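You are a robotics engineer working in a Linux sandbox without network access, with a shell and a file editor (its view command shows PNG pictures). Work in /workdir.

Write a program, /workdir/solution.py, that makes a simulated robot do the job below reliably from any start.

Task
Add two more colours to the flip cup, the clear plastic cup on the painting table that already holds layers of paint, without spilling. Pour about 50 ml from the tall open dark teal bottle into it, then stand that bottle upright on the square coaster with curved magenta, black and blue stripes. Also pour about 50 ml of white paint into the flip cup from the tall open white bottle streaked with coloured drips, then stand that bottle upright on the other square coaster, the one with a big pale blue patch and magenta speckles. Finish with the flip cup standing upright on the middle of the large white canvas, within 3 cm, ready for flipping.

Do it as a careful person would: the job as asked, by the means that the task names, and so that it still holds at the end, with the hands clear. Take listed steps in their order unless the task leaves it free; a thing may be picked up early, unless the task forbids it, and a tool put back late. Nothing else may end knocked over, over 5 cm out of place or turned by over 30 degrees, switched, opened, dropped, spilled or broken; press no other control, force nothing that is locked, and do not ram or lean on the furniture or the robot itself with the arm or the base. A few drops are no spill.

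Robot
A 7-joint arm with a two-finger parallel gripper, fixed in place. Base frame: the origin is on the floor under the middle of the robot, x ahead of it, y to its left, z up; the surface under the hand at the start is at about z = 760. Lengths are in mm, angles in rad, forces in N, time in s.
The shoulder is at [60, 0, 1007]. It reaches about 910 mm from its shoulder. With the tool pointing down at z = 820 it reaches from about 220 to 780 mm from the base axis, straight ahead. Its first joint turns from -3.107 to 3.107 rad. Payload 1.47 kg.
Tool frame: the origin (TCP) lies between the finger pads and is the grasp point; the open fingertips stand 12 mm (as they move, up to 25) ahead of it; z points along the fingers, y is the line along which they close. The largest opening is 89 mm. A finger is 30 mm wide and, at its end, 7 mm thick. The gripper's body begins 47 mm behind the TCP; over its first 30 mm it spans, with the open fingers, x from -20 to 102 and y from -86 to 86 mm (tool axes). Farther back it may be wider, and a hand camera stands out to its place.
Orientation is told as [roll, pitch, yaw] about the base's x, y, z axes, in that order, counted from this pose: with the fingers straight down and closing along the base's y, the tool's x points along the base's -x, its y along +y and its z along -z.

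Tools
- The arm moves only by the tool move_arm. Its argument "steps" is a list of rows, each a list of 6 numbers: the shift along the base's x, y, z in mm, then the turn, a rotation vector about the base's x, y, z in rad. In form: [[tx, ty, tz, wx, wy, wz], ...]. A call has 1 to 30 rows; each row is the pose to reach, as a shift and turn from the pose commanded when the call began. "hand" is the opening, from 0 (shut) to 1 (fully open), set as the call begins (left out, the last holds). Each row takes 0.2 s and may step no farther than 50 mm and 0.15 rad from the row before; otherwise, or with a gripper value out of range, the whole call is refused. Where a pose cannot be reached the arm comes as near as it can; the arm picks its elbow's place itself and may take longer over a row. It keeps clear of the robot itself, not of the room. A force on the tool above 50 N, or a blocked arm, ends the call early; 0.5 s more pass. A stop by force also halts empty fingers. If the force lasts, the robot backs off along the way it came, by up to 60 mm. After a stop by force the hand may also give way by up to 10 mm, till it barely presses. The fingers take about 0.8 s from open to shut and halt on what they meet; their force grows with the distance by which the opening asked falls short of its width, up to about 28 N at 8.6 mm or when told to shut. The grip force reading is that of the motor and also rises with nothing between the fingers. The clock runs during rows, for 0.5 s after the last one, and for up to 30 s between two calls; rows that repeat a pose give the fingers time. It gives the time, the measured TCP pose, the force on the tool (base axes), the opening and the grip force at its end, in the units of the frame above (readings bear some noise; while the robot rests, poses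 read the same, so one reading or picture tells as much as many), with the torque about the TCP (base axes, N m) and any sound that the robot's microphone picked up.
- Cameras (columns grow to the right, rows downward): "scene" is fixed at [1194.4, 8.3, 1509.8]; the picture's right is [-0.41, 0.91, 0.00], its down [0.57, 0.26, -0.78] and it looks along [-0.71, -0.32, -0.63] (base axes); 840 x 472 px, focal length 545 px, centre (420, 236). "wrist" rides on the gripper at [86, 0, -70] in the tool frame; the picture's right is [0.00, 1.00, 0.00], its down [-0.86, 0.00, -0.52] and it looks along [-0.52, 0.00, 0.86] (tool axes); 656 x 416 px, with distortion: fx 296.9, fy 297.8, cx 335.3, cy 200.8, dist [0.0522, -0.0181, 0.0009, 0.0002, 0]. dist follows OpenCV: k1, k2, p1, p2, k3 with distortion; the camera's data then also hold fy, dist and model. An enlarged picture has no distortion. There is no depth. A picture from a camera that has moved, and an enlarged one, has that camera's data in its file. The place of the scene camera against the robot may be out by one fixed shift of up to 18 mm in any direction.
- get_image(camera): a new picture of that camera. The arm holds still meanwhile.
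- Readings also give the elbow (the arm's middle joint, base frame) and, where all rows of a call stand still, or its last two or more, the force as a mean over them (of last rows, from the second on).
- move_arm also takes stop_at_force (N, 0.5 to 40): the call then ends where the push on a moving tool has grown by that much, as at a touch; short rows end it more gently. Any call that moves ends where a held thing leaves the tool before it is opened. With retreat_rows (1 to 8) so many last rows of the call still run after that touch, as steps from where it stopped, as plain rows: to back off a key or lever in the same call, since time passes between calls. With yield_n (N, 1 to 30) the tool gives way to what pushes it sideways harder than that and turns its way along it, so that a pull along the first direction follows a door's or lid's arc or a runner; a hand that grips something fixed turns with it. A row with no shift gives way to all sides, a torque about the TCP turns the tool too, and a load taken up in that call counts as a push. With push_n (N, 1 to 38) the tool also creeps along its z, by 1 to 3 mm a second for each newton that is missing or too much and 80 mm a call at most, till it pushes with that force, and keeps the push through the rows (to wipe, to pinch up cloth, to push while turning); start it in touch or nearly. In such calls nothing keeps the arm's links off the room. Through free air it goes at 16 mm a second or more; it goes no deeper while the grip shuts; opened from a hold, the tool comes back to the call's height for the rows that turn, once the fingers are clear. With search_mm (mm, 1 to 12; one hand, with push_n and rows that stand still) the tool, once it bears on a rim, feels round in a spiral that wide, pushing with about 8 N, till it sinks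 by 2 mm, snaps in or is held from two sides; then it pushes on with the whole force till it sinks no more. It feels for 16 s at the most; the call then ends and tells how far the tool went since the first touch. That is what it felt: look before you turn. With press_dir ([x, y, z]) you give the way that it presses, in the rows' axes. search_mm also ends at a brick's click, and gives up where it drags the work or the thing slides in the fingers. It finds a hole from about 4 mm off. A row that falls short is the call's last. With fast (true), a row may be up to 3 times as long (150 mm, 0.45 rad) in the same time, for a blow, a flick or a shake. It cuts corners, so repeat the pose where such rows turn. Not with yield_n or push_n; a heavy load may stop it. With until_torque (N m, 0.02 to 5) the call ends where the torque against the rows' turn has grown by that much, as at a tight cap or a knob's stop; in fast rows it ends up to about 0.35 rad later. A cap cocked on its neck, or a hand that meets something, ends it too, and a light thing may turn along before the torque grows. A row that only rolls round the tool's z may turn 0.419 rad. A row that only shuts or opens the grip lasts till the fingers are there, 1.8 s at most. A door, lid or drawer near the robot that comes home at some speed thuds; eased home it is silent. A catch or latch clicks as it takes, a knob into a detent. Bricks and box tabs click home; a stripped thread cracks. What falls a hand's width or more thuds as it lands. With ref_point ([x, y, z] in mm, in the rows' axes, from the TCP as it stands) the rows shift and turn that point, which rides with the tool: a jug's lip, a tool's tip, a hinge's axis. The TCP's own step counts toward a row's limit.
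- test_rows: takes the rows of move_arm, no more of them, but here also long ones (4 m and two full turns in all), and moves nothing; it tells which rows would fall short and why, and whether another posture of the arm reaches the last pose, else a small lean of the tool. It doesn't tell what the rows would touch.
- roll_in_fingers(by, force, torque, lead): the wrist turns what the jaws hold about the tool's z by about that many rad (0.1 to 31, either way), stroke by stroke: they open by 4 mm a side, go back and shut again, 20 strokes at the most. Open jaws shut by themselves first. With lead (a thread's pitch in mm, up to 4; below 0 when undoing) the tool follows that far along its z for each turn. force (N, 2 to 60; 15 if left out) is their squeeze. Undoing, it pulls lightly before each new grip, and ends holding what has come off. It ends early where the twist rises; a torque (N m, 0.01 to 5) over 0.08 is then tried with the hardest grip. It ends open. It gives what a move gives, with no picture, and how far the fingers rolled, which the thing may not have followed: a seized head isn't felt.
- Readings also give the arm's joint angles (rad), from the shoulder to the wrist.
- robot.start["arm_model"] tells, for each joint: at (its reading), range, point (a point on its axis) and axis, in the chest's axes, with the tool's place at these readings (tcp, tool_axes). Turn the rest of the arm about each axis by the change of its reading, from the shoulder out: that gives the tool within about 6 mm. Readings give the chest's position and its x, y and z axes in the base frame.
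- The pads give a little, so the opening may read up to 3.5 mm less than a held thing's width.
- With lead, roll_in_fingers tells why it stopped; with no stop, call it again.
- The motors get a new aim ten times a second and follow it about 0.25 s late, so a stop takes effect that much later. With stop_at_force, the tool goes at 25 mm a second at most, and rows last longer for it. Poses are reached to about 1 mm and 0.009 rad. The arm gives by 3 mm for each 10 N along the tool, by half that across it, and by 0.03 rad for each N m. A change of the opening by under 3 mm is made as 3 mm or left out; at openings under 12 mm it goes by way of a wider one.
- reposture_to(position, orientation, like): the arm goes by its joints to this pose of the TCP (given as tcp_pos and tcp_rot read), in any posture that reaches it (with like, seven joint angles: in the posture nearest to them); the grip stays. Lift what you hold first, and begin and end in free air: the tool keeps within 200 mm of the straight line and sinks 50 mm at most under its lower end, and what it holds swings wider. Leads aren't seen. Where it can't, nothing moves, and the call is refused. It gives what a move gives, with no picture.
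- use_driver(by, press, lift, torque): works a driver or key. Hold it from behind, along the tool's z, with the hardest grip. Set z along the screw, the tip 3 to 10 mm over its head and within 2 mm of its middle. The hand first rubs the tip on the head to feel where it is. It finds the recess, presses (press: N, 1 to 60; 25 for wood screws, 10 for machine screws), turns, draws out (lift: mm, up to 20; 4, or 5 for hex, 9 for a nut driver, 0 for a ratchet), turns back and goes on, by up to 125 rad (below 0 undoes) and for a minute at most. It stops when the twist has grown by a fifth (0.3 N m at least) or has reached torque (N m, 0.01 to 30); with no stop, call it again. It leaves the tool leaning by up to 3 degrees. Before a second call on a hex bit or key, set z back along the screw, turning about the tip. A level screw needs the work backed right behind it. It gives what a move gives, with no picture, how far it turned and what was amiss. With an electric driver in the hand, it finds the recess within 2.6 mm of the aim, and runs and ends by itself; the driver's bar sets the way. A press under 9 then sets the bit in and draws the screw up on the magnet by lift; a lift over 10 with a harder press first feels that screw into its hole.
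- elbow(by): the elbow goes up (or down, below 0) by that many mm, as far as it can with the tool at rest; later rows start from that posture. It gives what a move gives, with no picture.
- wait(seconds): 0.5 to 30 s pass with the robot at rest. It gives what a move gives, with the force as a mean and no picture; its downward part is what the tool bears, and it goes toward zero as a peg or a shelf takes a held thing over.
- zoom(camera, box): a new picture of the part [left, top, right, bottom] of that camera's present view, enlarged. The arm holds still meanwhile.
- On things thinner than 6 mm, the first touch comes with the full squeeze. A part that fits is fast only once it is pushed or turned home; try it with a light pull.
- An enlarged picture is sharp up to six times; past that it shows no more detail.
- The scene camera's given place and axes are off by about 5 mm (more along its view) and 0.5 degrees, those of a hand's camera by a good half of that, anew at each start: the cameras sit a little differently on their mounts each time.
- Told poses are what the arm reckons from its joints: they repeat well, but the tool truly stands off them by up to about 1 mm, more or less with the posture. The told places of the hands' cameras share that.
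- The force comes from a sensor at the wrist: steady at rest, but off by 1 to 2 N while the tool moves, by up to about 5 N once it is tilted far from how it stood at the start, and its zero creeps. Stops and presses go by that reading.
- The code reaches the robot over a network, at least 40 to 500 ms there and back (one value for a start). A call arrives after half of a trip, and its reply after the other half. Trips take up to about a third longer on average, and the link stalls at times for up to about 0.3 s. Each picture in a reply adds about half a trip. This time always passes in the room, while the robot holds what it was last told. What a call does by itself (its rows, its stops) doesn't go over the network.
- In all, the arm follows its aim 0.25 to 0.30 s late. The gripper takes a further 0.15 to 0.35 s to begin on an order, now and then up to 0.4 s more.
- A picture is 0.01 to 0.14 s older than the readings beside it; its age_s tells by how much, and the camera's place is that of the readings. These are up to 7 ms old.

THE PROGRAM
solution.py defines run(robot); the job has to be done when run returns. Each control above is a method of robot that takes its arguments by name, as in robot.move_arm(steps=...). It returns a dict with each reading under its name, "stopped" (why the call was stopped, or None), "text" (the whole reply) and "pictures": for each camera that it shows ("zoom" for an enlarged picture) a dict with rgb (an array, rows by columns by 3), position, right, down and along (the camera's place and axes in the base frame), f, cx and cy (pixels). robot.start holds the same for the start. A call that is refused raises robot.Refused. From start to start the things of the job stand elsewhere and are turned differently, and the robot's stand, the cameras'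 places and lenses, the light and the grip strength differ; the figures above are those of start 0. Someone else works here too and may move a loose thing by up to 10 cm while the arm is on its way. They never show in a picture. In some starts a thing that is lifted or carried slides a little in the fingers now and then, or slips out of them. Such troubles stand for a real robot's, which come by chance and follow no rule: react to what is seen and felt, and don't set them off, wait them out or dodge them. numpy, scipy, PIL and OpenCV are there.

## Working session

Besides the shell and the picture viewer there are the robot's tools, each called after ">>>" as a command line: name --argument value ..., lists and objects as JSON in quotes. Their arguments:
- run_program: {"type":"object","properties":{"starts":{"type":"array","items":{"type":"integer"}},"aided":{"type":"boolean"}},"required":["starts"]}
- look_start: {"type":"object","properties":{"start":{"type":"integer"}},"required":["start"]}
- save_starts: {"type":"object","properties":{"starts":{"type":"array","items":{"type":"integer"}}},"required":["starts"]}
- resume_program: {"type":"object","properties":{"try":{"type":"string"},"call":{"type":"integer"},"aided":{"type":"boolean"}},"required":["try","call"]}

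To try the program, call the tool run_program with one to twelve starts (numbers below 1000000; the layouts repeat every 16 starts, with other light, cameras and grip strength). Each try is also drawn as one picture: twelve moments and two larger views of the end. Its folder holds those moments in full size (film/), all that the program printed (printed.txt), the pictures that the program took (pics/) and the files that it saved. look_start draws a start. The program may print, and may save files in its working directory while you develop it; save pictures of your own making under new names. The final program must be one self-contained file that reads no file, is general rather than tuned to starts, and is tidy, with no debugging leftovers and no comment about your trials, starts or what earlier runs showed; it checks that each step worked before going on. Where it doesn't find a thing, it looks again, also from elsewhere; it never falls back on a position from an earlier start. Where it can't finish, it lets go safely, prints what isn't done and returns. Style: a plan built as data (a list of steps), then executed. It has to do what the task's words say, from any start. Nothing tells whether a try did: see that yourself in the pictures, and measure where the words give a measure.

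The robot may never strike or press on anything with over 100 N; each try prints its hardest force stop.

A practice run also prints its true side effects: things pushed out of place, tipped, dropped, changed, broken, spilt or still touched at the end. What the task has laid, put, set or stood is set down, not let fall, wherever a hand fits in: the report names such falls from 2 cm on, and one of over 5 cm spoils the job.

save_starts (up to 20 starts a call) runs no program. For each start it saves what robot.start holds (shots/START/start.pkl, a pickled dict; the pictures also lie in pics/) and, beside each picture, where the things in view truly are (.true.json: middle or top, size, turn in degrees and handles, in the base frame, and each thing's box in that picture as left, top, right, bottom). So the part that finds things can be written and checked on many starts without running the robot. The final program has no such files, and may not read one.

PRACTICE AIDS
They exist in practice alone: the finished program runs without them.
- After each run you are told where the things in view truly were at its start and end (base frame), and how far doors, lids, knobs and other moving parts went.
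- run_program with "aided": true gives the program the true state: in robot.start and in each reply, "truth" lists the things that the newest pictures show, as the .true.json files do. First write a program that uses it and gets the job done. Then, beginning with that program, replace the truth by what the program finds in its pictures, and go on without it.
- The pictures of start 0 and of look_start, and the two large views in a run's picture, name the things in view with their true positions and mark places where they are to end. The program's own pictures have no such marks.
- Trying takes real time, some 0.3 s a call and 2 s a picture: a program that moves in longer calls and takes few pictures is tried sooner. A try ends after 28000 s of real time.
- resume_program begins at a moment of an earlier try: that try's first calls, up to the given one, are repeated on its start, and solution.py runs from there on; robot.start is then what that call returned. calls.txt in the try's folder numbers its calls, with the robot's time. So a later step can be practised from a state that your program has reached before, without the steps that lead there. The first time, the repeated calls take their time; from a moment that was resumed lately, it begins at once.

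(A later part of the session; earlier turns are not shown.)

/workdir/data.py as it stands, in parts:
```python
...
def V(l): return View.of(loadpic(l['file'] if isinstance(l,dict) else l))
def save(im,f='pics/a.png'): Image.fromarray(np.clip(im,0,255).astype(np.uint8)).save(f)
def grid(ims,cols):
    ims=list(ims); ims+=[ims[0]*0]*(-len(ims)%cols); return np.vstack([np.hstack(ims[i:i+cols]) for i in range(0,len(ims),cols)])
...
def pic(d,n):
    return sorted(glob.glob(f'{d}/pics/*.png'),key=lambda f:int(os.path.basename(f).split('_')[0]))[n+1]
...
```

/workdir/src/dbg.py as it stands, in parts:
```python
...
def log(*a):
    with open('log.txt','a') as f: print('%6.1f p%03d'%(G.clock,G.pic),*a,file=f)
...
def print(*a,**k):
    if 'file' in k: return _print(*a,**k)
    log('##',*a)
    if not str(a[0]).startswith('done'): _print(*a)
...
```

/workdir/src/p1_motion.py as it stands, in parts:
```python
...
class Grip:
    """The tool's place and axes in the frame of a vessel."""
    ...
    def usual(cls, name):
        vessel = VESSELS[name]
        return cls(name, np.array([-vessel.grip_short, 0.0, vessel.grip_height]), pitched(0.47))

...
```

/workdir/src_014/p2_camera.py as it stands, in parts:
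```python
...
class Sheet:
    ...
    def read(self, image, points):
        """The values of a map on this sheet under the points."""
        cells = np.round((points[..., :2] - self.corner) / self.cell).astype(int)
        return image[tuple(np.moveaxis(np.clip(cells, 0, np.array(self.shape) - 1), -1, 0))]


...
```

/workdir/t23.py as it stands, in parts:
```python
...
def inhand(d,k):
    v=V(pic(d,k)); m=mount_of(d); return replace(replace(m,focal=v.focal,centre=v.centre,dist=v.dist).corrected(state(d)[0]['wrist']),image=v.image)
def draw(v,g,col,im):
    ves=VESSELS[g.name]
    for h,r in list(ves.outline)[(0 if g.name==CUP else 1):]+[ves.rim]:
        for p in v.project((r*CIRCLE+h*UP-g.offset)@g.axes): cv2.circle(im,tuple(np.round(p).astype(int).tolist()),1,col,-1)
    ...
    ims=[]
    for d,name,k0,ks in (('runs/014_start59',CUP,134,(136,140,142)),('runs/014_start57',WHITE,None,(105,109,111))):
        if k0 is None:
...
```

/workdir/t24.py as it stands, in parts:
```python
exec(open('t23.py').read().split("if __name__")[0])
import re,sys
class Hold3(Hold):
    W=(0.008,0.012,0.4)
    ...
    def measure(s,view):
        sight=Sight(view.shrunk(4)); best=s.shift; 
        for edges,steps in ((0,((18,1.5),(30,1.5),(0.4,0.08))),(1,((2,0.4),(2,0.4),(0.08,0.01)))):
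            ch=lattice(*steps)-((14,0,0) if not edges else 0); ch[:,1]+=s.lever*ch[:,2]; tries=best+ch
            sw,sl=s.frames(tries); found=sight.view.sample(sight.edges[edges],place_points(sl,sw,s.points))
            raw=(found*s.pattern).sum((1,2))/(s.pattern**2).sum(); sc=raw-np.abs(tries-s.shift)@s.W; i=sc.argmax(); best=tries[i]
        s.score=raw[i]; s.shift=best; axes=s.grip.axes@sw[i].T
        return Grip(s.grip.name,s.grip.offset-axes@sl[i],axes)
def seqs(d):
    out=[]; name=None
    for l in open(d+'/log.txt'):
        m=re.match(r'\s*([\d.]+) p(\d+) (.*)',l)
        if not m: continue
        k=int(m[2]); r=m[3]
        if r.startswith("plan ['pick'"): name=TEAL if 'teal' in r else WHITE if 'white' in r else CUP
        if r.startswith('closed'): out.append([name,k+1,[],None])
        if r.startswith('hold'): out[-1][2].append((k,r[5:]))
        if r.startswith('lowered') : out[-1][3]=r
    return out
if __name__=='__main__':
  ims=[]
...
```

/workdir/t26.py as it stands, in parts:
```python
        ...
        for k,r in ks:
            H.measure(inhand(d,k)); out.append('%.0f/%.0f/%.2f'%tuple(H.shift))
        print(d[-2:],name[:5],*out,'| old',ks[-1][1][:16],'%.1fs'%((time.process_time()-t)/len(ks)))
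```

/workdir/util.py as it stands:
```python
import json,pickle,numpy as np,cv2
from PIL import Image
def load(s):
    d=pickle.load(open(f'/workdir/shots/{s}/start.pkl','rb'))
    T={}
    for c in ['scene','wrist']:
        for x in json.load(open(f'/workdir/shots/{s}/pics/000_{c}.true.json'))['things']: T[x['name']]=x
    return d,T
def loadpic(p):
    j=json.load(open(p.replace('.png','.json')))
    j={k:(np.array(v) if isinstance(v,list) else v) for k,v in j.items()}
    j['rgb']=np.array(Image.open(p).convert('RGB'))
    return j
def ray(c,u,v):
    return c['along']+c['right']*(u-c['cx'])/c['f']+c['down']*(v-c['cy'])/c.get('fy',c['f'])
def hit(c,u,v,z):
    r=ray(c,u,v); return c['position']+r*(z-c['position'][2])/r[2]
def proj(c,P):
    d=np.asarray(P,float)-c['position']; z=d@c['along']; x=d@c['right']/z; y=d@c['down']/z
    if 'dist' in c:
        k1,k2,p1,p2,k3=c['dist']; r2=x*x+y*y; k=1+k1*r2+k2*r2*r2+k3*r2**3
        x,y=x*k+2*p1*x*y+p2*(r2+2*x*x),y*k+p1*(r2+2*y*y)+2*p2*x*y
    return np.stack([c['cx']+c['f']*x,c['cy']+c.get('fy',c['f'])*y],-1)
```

```bash
cd /workdir; python - <<'E'
exec(open('data.py').read())
d='runs/015_start66'
ims=[cv2.resize(V(pic(d,k)).image,(640,400),interpolation=cv2.INTER_AREA) for k in (471,473,500,506,530,531)]
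for f in ('05_706s','10_2469s','11_3002s'):
    im=np.array(Image.open(f'{d}/film/{f}.png').convert('RGB')).astype(np.float32); ims.append(cv2.resize(im[60:260,160:480],(640,400),interpolation=cv2.INTER_CUBIC))
save(grid(ims,3),'pics/f4.png')
E
grep -h " scene " runs/01[345]_*/log.txt | sed -E 's/\[|\]/ /g' | awk '{d=sqrt($8*$8+$9*$9); k=$4" "(d>15?"far":"near"); b=int($6*10); h[k" "b]++} END{for(x in h) print x,h[x]}' | sort | tr '\n' ';'; echo; grep -H " scene " runs/01[345]_*/log.txt | sed -E 's/\[|\]/ /g' | awk '{d=sqrt($9*$9+$10*$10); if(d>15) print}' | cut -c6-100
```

```text
flip far 2 4;flip far 3 4;flip far 4 1;flip near 0 10;flip near 1 6;flip near 2 4;flip near 3 9;flip near 4 34;flip near 5 60;flip near 6 133;flip near 7 114;flip near 8 16;teal far 2 6;teal far 3 5;teal far 4 1;teal near 0 3;teal near 1 8;teal near 2 1;teal near 3 5;teal near 4 52;teal near 5 80;teal near 6 23;teal near 7 14;white far 2 4;white far 3 3;white near 0 5;white near 1 1;white near 2 3;white near 3 26;white near 4 83;white near 5 55;white near 6 5;
013_start49/log.txt: 134.7 p035 find teal  scene 0.23 shift  113.8  -5.2  err  112.4  -5.  
013_start49/log.txt: 162.4 p045 find teal  scene 0.26 shift     1.8 -123.8  err     0.4 -123.5 
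013_start52/log.txt:  75.8 p025 find teal  scene 0.28 shift   94.  103.2  err   94.1 103.5 
013_start52/log.txt: 425.2 p077 find teal  scene 0.23 shift    0.8 125.7  err    0.9 125.9 
013_start54/log.txt: 154.3 p034 find white scene 0.27 shift  -125.8   23.8  err  -126.4   23.4 
013_start54/log.txt: 502.1 p079 find teal  scene 0.40 shift  -103.2  -43.2  err  -104.6  -43.9 
014_start58/log.txt: 247.3 p058 find teal  scene 0.35 shift  -127.2  -41.8  err  -128.3  -41.7 
014_start58/log.txt: 375.2 p081 find teal  scene 0.32 shift  -117.5  113.2  err  -118.6  113.3 
014_start59/log.txt: 494.7 p087 find white scene 0.29 shift  41.  75.8  err  41.9 75.7 
014_start60/log.txt: 127.5 p035 find white scene 0.23 shift  -46.2   7.8  err  -45.9   7.8 
014_start60/log.txt: 335.4 p073 find flip  scene 0.32 shift   78.2 124.5  err   79.5 124.7 
014_start60/log.txt: 443.4 p081 find flip  scene 0.32 shift   79.5 124.8  err   80.5 124.5 
014_start61/log.txt: 221.3 p056 find white scene 0.23 shift  -105.5    3.5  err  -107.     4.7 
014_start62/log.txt: 274.0 p054 find teal  scene 0.28 shift  -127.8   11.8  err  -126.6   10.8 
014_start62/log.txt: 405.3 p073 find teal  scene 0.26 shift  -118.  -34.  err  -116.9  -34.9 
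015_start67/log.txt: 226.5 p048 find flip  scene 0.33 shift  -93.5  73.   
015_start67/log.txt: 256.4 p052 find flip  scene 0.24 shift  -88.2  76.2  
015_start67/log.txt: 290.3 p056 find flip  scene 0.27 shift  -104.    50.5  
015_start67/log.txt: 318.0 p060 find flip  scene 0.25 shift  -104.2   50.5  
015_start67/log.txt: 433.5 p085 find flip  scene 0.47 shift  -124.2 -113.   
015_start67/log.txt: 530.8 p102 find flip  scene 0.30 shift  -93.  75.  
015_start67/log.txt: 588.0 p110 find flip  scene 0.26 shift   -56.  -102.2  
015_start68/log.txt: 662.6 p144 find white scene 0.30 shift  78. 43.  
015_start69/log.txt: 232.3 p056 find white scene 0.32 shift  92.2 49.8  
015_start69/log.txt: 657.3 p126 find teal  scene 0.32 shift  -95.5 -52.2  
015_start70/log.txt: 874.9 p164 find teal  scene 0.33 shift   75.2 -52.5  
015_start71/log.txt: 135.8 p035 find white scene 0.37 shift   27.5 100.8  
015_start71/log.txt: 467.5 p093 find teal  scene 0.30 shift  -17.8 -51.5  
```

View /workdir/pics/f4.png

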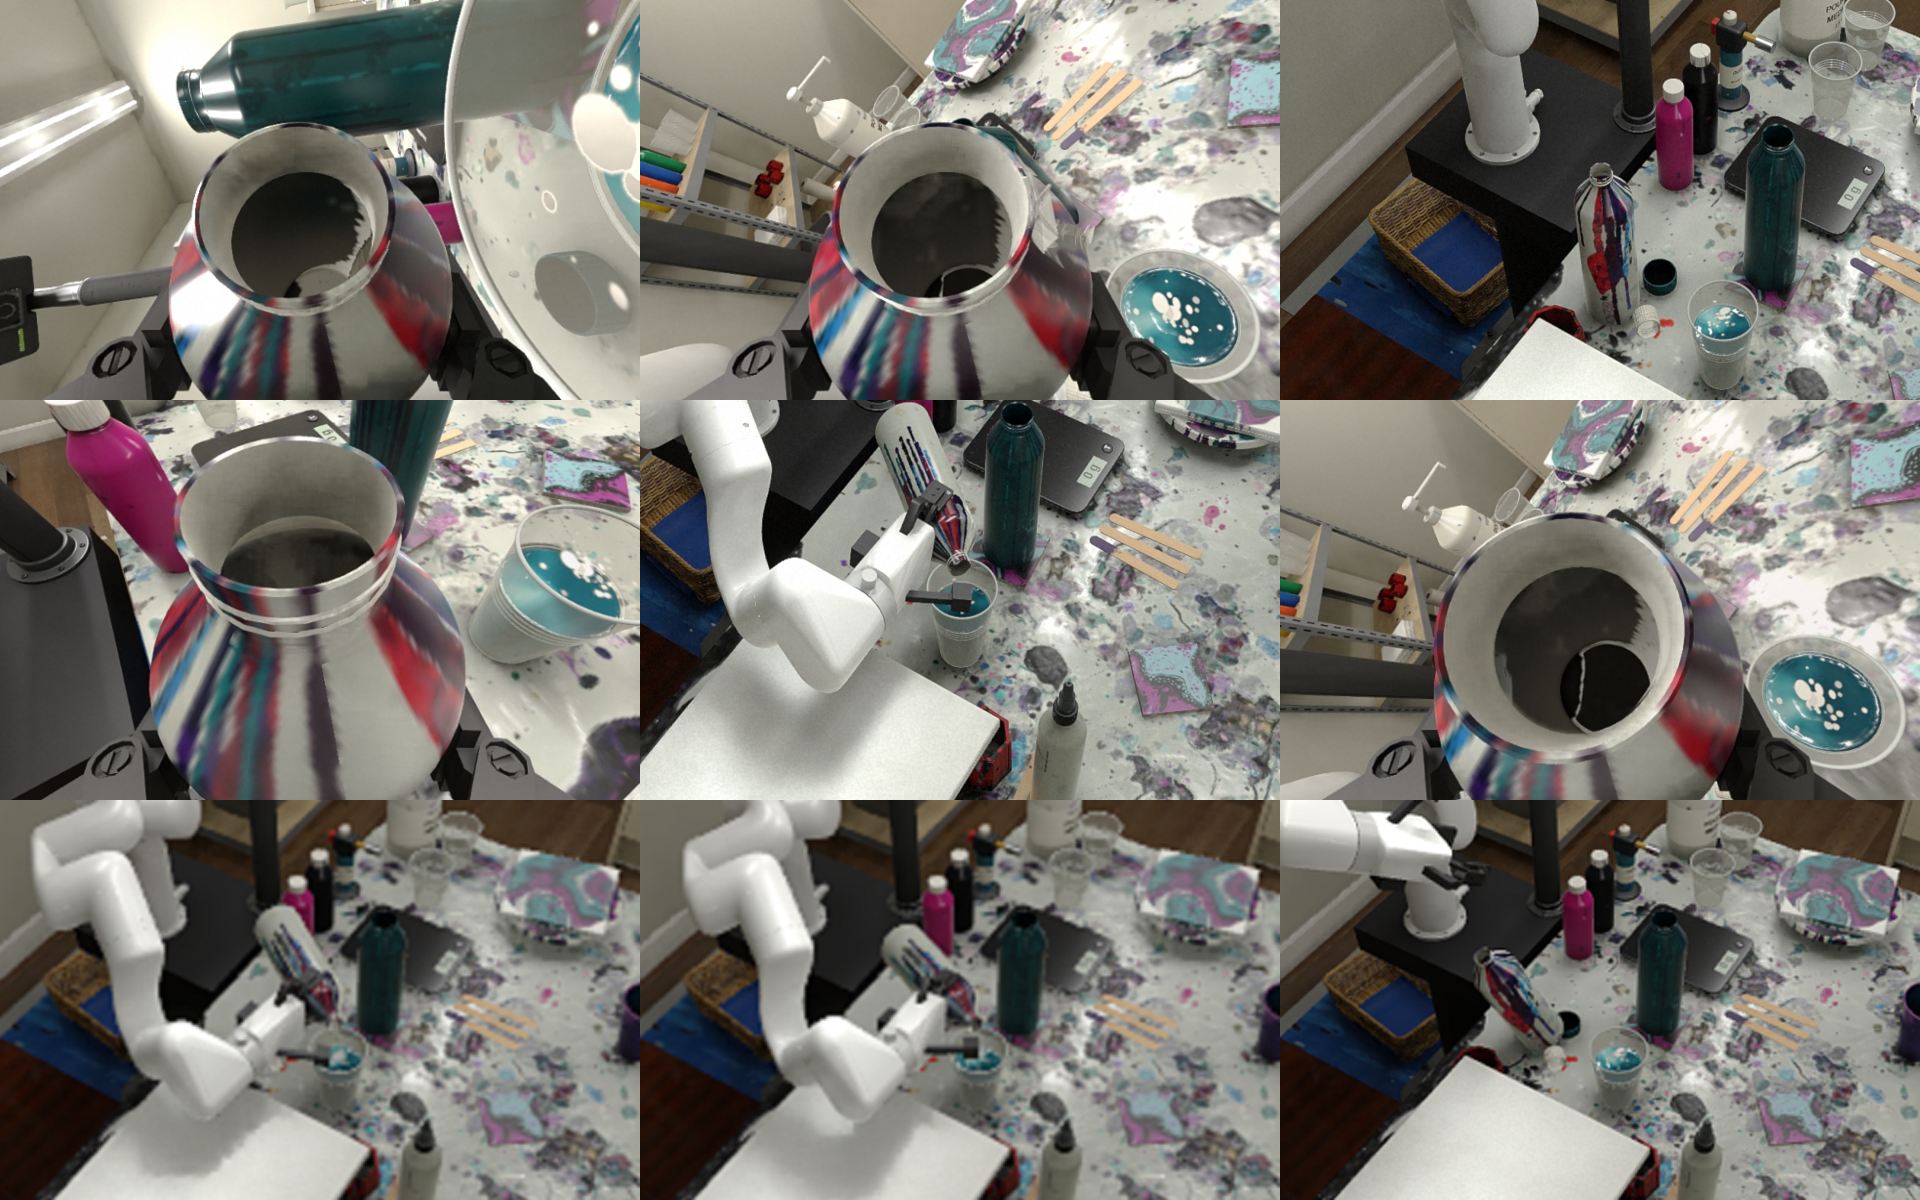

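```bash
cd /workdir; python - <<'E'
exec(open('data.py').read())
old=lambda L: np.pi/3000*L*(29**2+29*(29+L/8)+(29+L/8)**2)
for d in sorted(glob.glob('runs/01[45]_*')):
    f=cup_volume if '015' in d else old
    L=[(l.split()[3],float(l.split()[4])) for l in open(d+'/log.txt') if 'LEVEL' in l and 'nan' not in l][:16]
    print(d[-2:],*[n[0]+'%.1f'%optimize.brentq(lambda h:f(h)-v,0,200) for n,v in L])
E
grep -E "DOSE|GAIN" runs/015_start66/log.txt | head -10 | cut -c1-80
```

```text
56 t62.6 t72.3 t73.0 w72.9 w81.8 w82.3
57 t62.3 t63.1 t72.0 t72.8 w72.1 w79.5 w82.8
58 t62.3 t67.7 t72.4 w72.6 w81.3 w83.0
59 t61.8 t68.0 t72.5 w73.1 w82.6
60 t62.9 t70.4 t74.7 w74.8 w82.1 w81.8 w84.7
61 t62.0 t76.8 w77.6 w85.8 w88.1
62 t61.6 t73.5 w72.9 w86.8
63 t62.9 t72.2 t76.0 w75.6 w79.9 w85.4
64 t62.2 t65.6 t71.8 t73.7 w75.2 w74.8 w82.4 w83.8 w87.3
65 t62.9 t63.9 t68.1 t73.2 t74.0 w74.2 w76.4 w81.8 w84.2 w85.0
66 t62.8 t65.7 t72.3 t72.9 t74.8 w75.7 w74.5 w80.6 w83.6 w85.3 w85.4 w85.2 w85.3 w85.3 w85.3 w84.7
67 t63.3 t61.9 t63.2 t63.3 t68.2 t73.9 t74.4 w74.6 w74.2 w78.5 w82.9 w84.5 w85.2
68 t63.0 t65.0 t69.2 t73.3 t74.8 w74.3 w75.1 w74.7 w80.7 w83.6 w85.7
69 t62.8 t63.7 t62.9 t69.2 t72.5 t74.4 w74.8 w74.5 w73.3 w78.4 w81.5 w86.0
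70 t63.5 t63.6 t69.7 t73.8 t73.8 t79.1 w78.3 w78.2 w83.1 w86.3 w88.0 w88.1 w87.8 w87.0 w87.6 w90.2
71 t62.6 t65.2 t67.8 t72.7 t74.1 w73.9 w76.0 w81.7 w84.8
 265.6 p049 DOSE teal  tilt 1.520 for 4.6 brim 1.475
 272.8 p051 GAIN 11.8 expected 11.5 total 11.8
 293.1 p053 DOSE teal  tilt 1.547 for 4.6 brim 1.481
 300.2 p055 GAIN 27.8 expected 23.3 total 39.6
 317.5 p057 DOSE teal  tilt 1.534 for 4.1 brim 1.489
 324.7 p059 GAIN 2.6 expected 10.2 total 42.2
 340.3 p061 DOSE teal  tilt 1.553 for 3.1 brim 1.509
 347.5 p063 GAIN 8.3 expected 7.8 total 50.5
 473.8 p090 DOSE white tilt 1.628 for 4.6 brim 1.583
 481.3 p092 GAIN -5.3 expected 11.5 total -5.3
```

```bash
cd /workdir; cat > t27.py <<'E'
exec(open('t23.py').read().split("if __name__")[0])
exec('import re,sys\n'+open('t24.py').read().split("def seqs")[1].split("if __name__")[0].join(['def seqs','']))
CASES=[('015_start66',-1),('015_start66',-2),('015_start70',2),('015_start70',1),('015_start67',1),('015_start65',1),('015_start71',1),('015_start71',0),('014_start57',2)]
def go(H_,show=True):
    ims=[]
    for d,i in CASES:
        d='runs/'+d; name,k0,ks,low=seqs(d)[i]; g=Grip.usual(name); H=H_(g,inhand(d,k0)); out=[]
        for k,r in ks:
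            v=inhand(d,k); g2=H.measure(v); out.append('%.0f/%.0f/%.2f'%tuple(H.shift))
        print(d[-2:],name[:5],*out)
        im=np.ascontiguousarray((255*(v.image/255)**.8).astype(np.uint8)); draw(v,g2,(255,0,0),im); cv2.putText(im,d[-2:]+' '+out[-1],(5,20),0,.6,(255,255,0),2); ims.append(im)
    save(grid(ims,3),'pics/f4.png')
if __name__=='__main__': go(Hold)
E
python t27.py
```

```text
66 white 0/0/0.00 0/0/0.00 -6/-0/0.02 -6/0/0.08 -11/-3/0.08 -12/-3/0.08 -12/-3/0.08 -12/-3/0.09 -18/-4/0.10 -20/-5/0.09 -20/-5/0.08 -20/-7/0.08 -20/-7/0.06
66 white 0/0/0.00 0/0/0.00 -3/-0/0.02 -18/-0/0.02 -18/-0/0.02 -18/-0/0.02 -17/-0/0.02 -25/-6/0.04 -25/-5/0.04 -25/-5/0.05 -25/-5/0.04 -25/-5/0.06 -25/-5/0.04 -27/-5/0.05 -26/-5/0.03
70 white 0/0/0.00 0/0/0.00 -9/-0/0.02 -9/-0/0.02 -9/-0/0.02 -9/-0/0.02 -14/-1/0.04 -24/-2/0.04 -24/-2/0.04 -28/-3/0.12 -34/-3/0.12
70 teal  0/0/0.00 0/0/0.00 -0/0/-0.01 -2/0/0.02 -2/0/0.02 -2/0/0.02 -2/0/0.02 -2/0/0.02 -8/-0/0.07 -8/-0/0.07 -8/-0/0.07 -8/-0/0.07 -8/-0/0.07 -8/-0/0.07 -15/0/0.09 -15/0/0.09
67 white 0/0/0.00 0/0/0.00 -0/0/0.00 -0/0/0.00 -0/0/0.00 -0/0/0.00 -0/0/0.00 0/-0/0.00 0/-0/0.00 0/-0/0.00 0/-0/0.00 0/-0/0.00 0/-0/0.00 -9/-3/0.08 -9/-3/0.06 -15/-5/0.08 -19/-5/0.08 -21/-4/0.08 -21/-4/0.08 -21/-4/0.08
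65 teal  0/0/0.00 0/0/0.00 -6/0/0.02 -5/0/0.02 -11/0/0.05 -18/-0/0.07 -18/-0/0.07 -18/-0/0.07 -18/-0/0.07 -18/-0/0.07 -18/-0/0.07 -18/0/0.07 -24/1/0.08 -24/1/0.08
71 white 0/0/0.00 0/0/0.00 -0/0/0.01 -6/0/0.02 -6/-0/0.02 -5/-0/0.02 -5/-1/0.06 -9/-0/0.06 -8/-0/0.06 -12/-0/0.06 -14/-1/0.07 -14/-1/0.07
71 teal  0/0/0.00 0/0/0.00 -0/-0/-0.01 -1/-0/-0.01 -1/-0/-0.01 -2/-0/0.08 -2/1/0.08 -2/1/0.09 -2/1/0.08 -2/0/0.08 -8/0/0.09 -8/0/0.09 -8/0/0.09 -8/0/0.09
57 white 0/0/0.00 0/0/0.00 0/0/0.00 -0/0/0.00 -3/0/0.02 -5/-1/0.07 -8/-1/0.10 -11/-1/0.10 -20/-1/0.08 -20/-1/0.08
```

View /workdir/pics/f4.png

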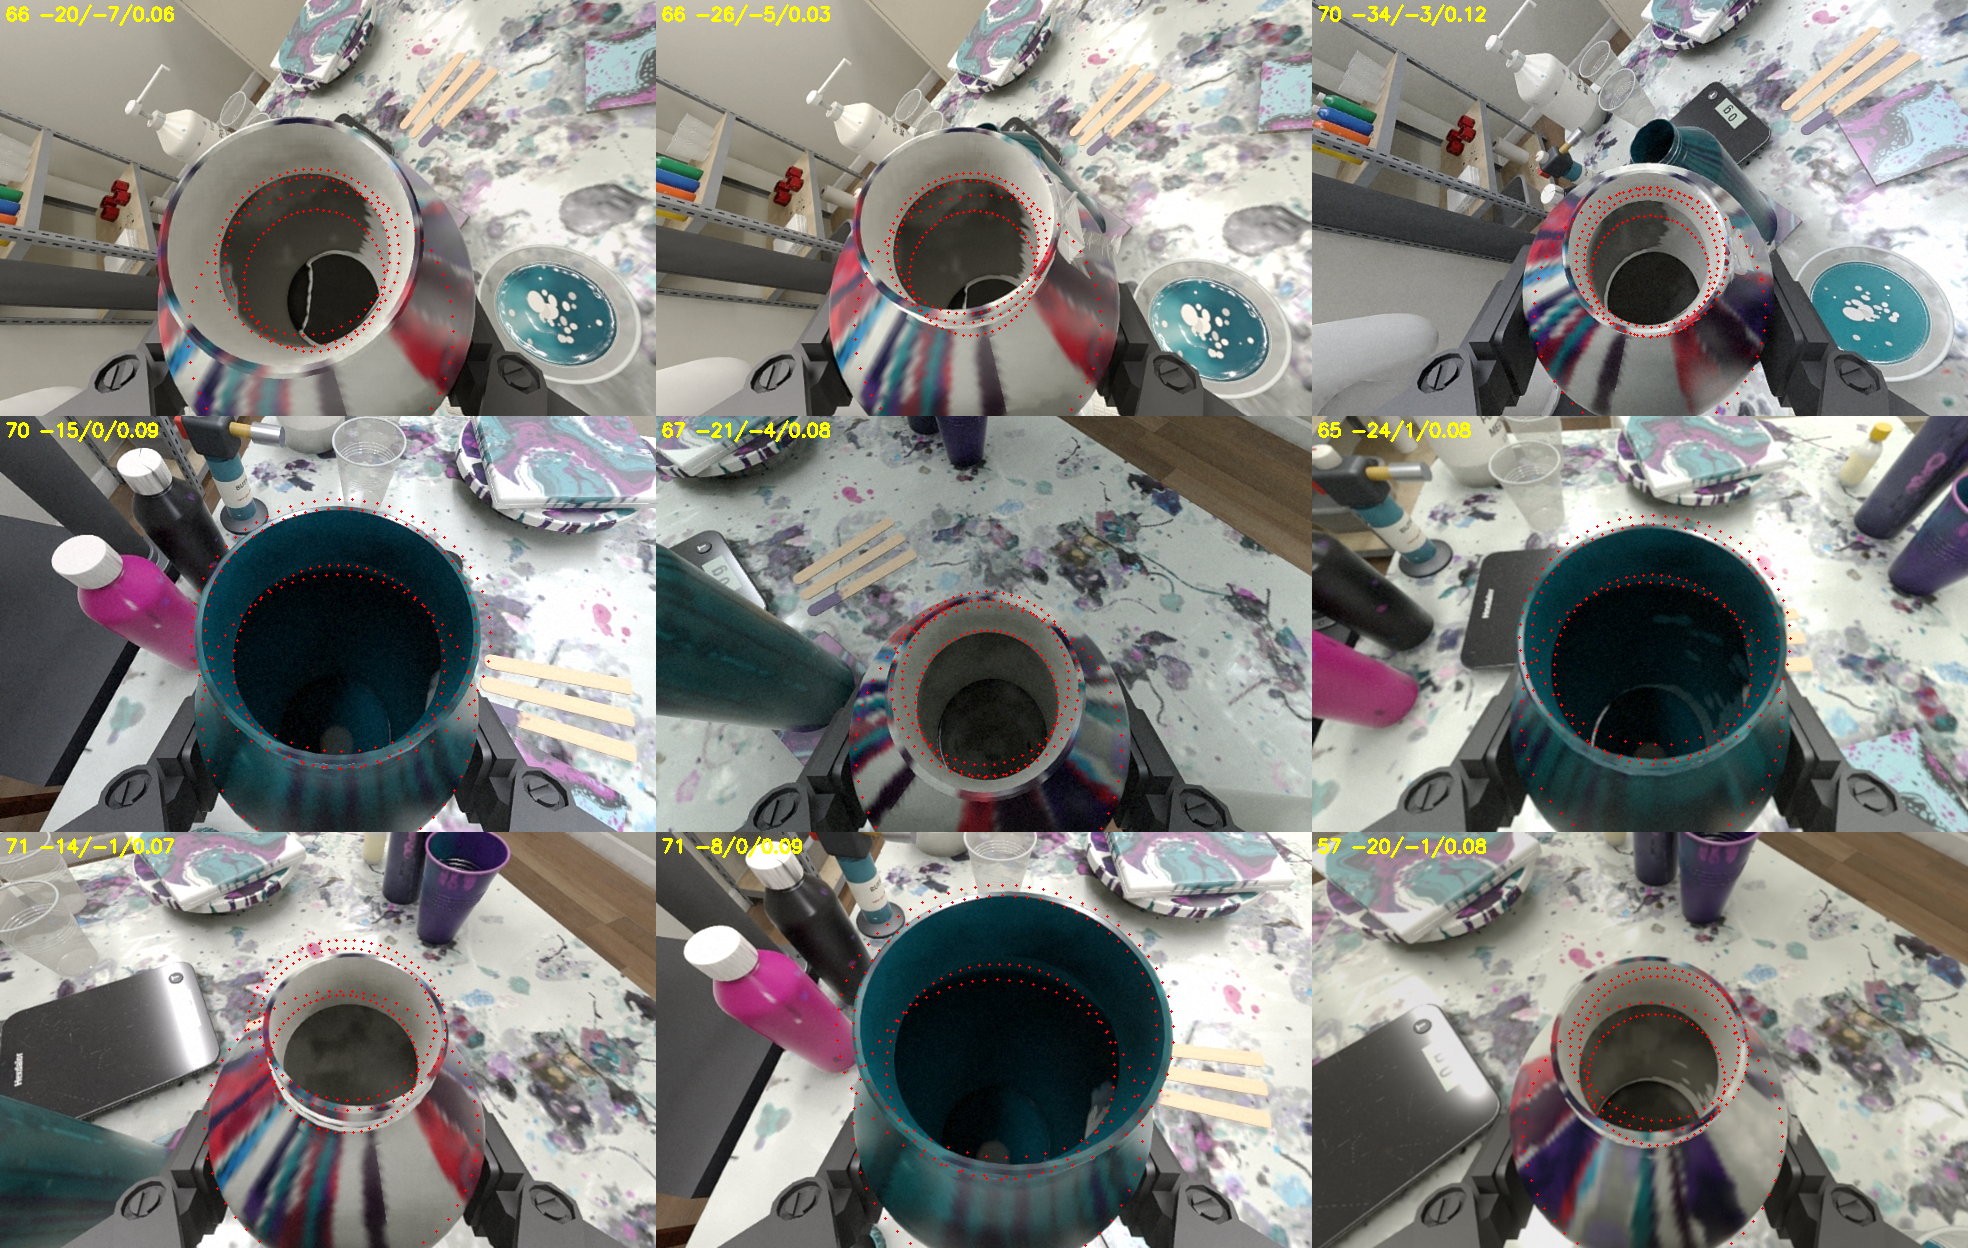

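```bash
cd /workdir; ls; wc -l src/*.py; cat build.sh; cat src/p0_head.py
```

```text
build.sh
chk.py
data.py
diag.py
ed.py
ikfit.py
kin.py
lev.py
mock.py
mont.py
o1.txt
o2.txt
ov.py
pics
runs
shots
solution.py
src
src_014
start0
study.py
t1.py
t10.py
t11.py
t12.py
t13.py
t14.py
t15.py
t16.py
t17.py
t18.py
t19.py
t2.py
t20.py
t21.py
t22.py
t23.py
t24.py
t25.py
t26.py
t27.py
t3.py
t4.py
t5.py
t6.py
t7.py
t8.py
t9.py
tr.py
util.py
vis.py
    23 src/aid.py
    70 src/dbg.py
    27 src/exp1.py
    38 src/exp2.py
    83 src/exp3.py
    43 src/exp4.py
    24 src/exp5.py
   107 src/p0_head.py
   473 src/p1_motion.py
   138 src/p2_camera.py
    55 src/p2_relief.py
   410 src/p2_vision.py
   122 src/p3_drive.py
   440 src/p4_job.py
  2053 total
#!/bin/bash
# build.sh [dbg]
cd /workdir; python - "$@" <<'PY'
import sys
parts=['p0_head','p1_motion','p2_camera','p2_relief','p2_vision','p3_drive','p4_job']+sys.argv[1:]
s='\n\n\n'.join(open(f'src/{p}.py').read().strip('\n') for p in parts)+'\n'
open('solution.py','w').write(s); compile(s,'solution.py','exec'); print(len(s.splitlines()),'lines')
PY
"""Pour two paints into the flip cup, stand the bottles on their coasters, stand the cup on the canvas.

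Lengths are in mm, angles in rad, forces in N, volumes in ml, all in the robot's base frame.
"""
import contextlib
import itertools
from dataclasses import dataclass, field, replace

import cv2
import numpy as np
from scipy import ndimage, optimize
from scipy.spatial.transform import Rotation, Slerp

TEAL, WHITE, CUP = "teal bottle", "white bottle", "flip cup"
STRIPED, SPECKLED, CANVAS, CLEARING = "striped coaster", "speckled coaster", "canvas", "clear spot"


@dataclass(frozen=True)
class Step:
    action: str
    thing: str = ""
    goal: str = ""
    amount: float = 0.0

    def remedy(self):
        """The steps that lead up to this one again once it has failed and the hand is empty."""
        steps = [Step("survey"), Step("make room"), Step("pick", self.thing), Step("stand", self.thing, self.goal)]
        return steps[:{"survey": 0, "make room": 1, "pick": 2, "pour": 3, "stand": 3, "inspect": 4}[self.action]]

    def __str__(self):
        words = (self.action, self.amount and f"{self.amount:.0f} ml from", self.thing, self.goal and f"-> {self.goal}")
        return " ".join(word for word in words if word)


PLAN = [
    Step("survey"),
    Step("make room"),
    Step("pick", TEAL),
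    Step("pour", TEAL, CUP, 50),
    Step("stand", TEAL, STRIPED),
    Step("pick", WHITE),
    Step("pour", WHITE, CUP, 50),
    Step("stand", WHITE, SPECKLED),
    Step("pick", CUP),
    Step("stand", CUP, CANVAS),
    Step("inspect", TEAL, STRIPED),
    Step("inspect", WHITE, SPECKLED),
    Step("inspect", CUP, CANVAS),
]

TABLE = 760.0
SAFE_HEIGHT, HUB_HEIGHT = TABLE + 310, TABLE + 450
COASTER_SIDE, COASTER_TOP = 100.0, TABLE + 7
LOOK_TILT, LOOK_LIFT, LAST_TILT = 0.6, 150.0, 1.82
HOVER = 35.0
UP = np.array([0.0, 0.0, 1.0])
TOOL_DOWN = np.diag([-1.0, 1.0, -1.0])
CAMERA_ON_TOOL = np.array([86.0, 0.0, -70.0])


class Trouble(Exception):
    """A step did not work."""


@dataclass(frozen=True)
class Vessel:
    """A round thing: its outline and its rim as (height, radius), and where it is gripped.

    Its marks are half circles (height, radius, 1 on the near side or -1 on the far one,
    1 where edges run along it or -1 where streaks cross it).
    """
    outline: tuple
    rim: tuple
    grip_height: float
    grip_short: float
    marks: tuple = ()
    usual_brim_tilt: float = 0.0

    @property
    def height(self):
        return self.outline[-1][0]

    @property
    def mouth(self):
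        return self.outline[-1][1]

    def radius(self, height):
        return np.interp(height, *zip(*self.outline))

    def brim_tilt(self, weight):
        """About the tilt at which the paint reaches the lip of a bottle of that weight."""
        return self.usual_brim_tilt - 0.045 * (np.clip(weight, 4.0, 5.8) - 4.5)


VESSELS = {
    TEAL: Vessel(((0, 40), (195, 40), (225, 22), (245, 22)), (244.5, 20.2), 160, 8,
                 ((238, 22, 1, 1), (197, 40, 1, 1), (197, 40, -1, 1)), 1.5),
    WHITE: Vessel(((0, 40), (195, 40), (228, 15), (245, 15)), (244.5, 13.5), 160, 8,
                  ((238.5, 15.3, 1, 1), (234.5, 15.3, 1, 1), (222, 21, 1, -1), (209, 30, 1, -1), (197, 40, -1, 1)), 1.56),
    CUP: Vessel(((0, 29), (120, 44), (124, 46.5)), (122.5, 45.5), 68, 14),
}


def cup_volume(level):
    """How much paint fills the cup, inside its wall, to a level."""
    low, high = VESSELS[CUP].radius([0, level]) - 1
    return np.pi / 3000 * level * (low ** 2 + low * high + high ** 2)
```

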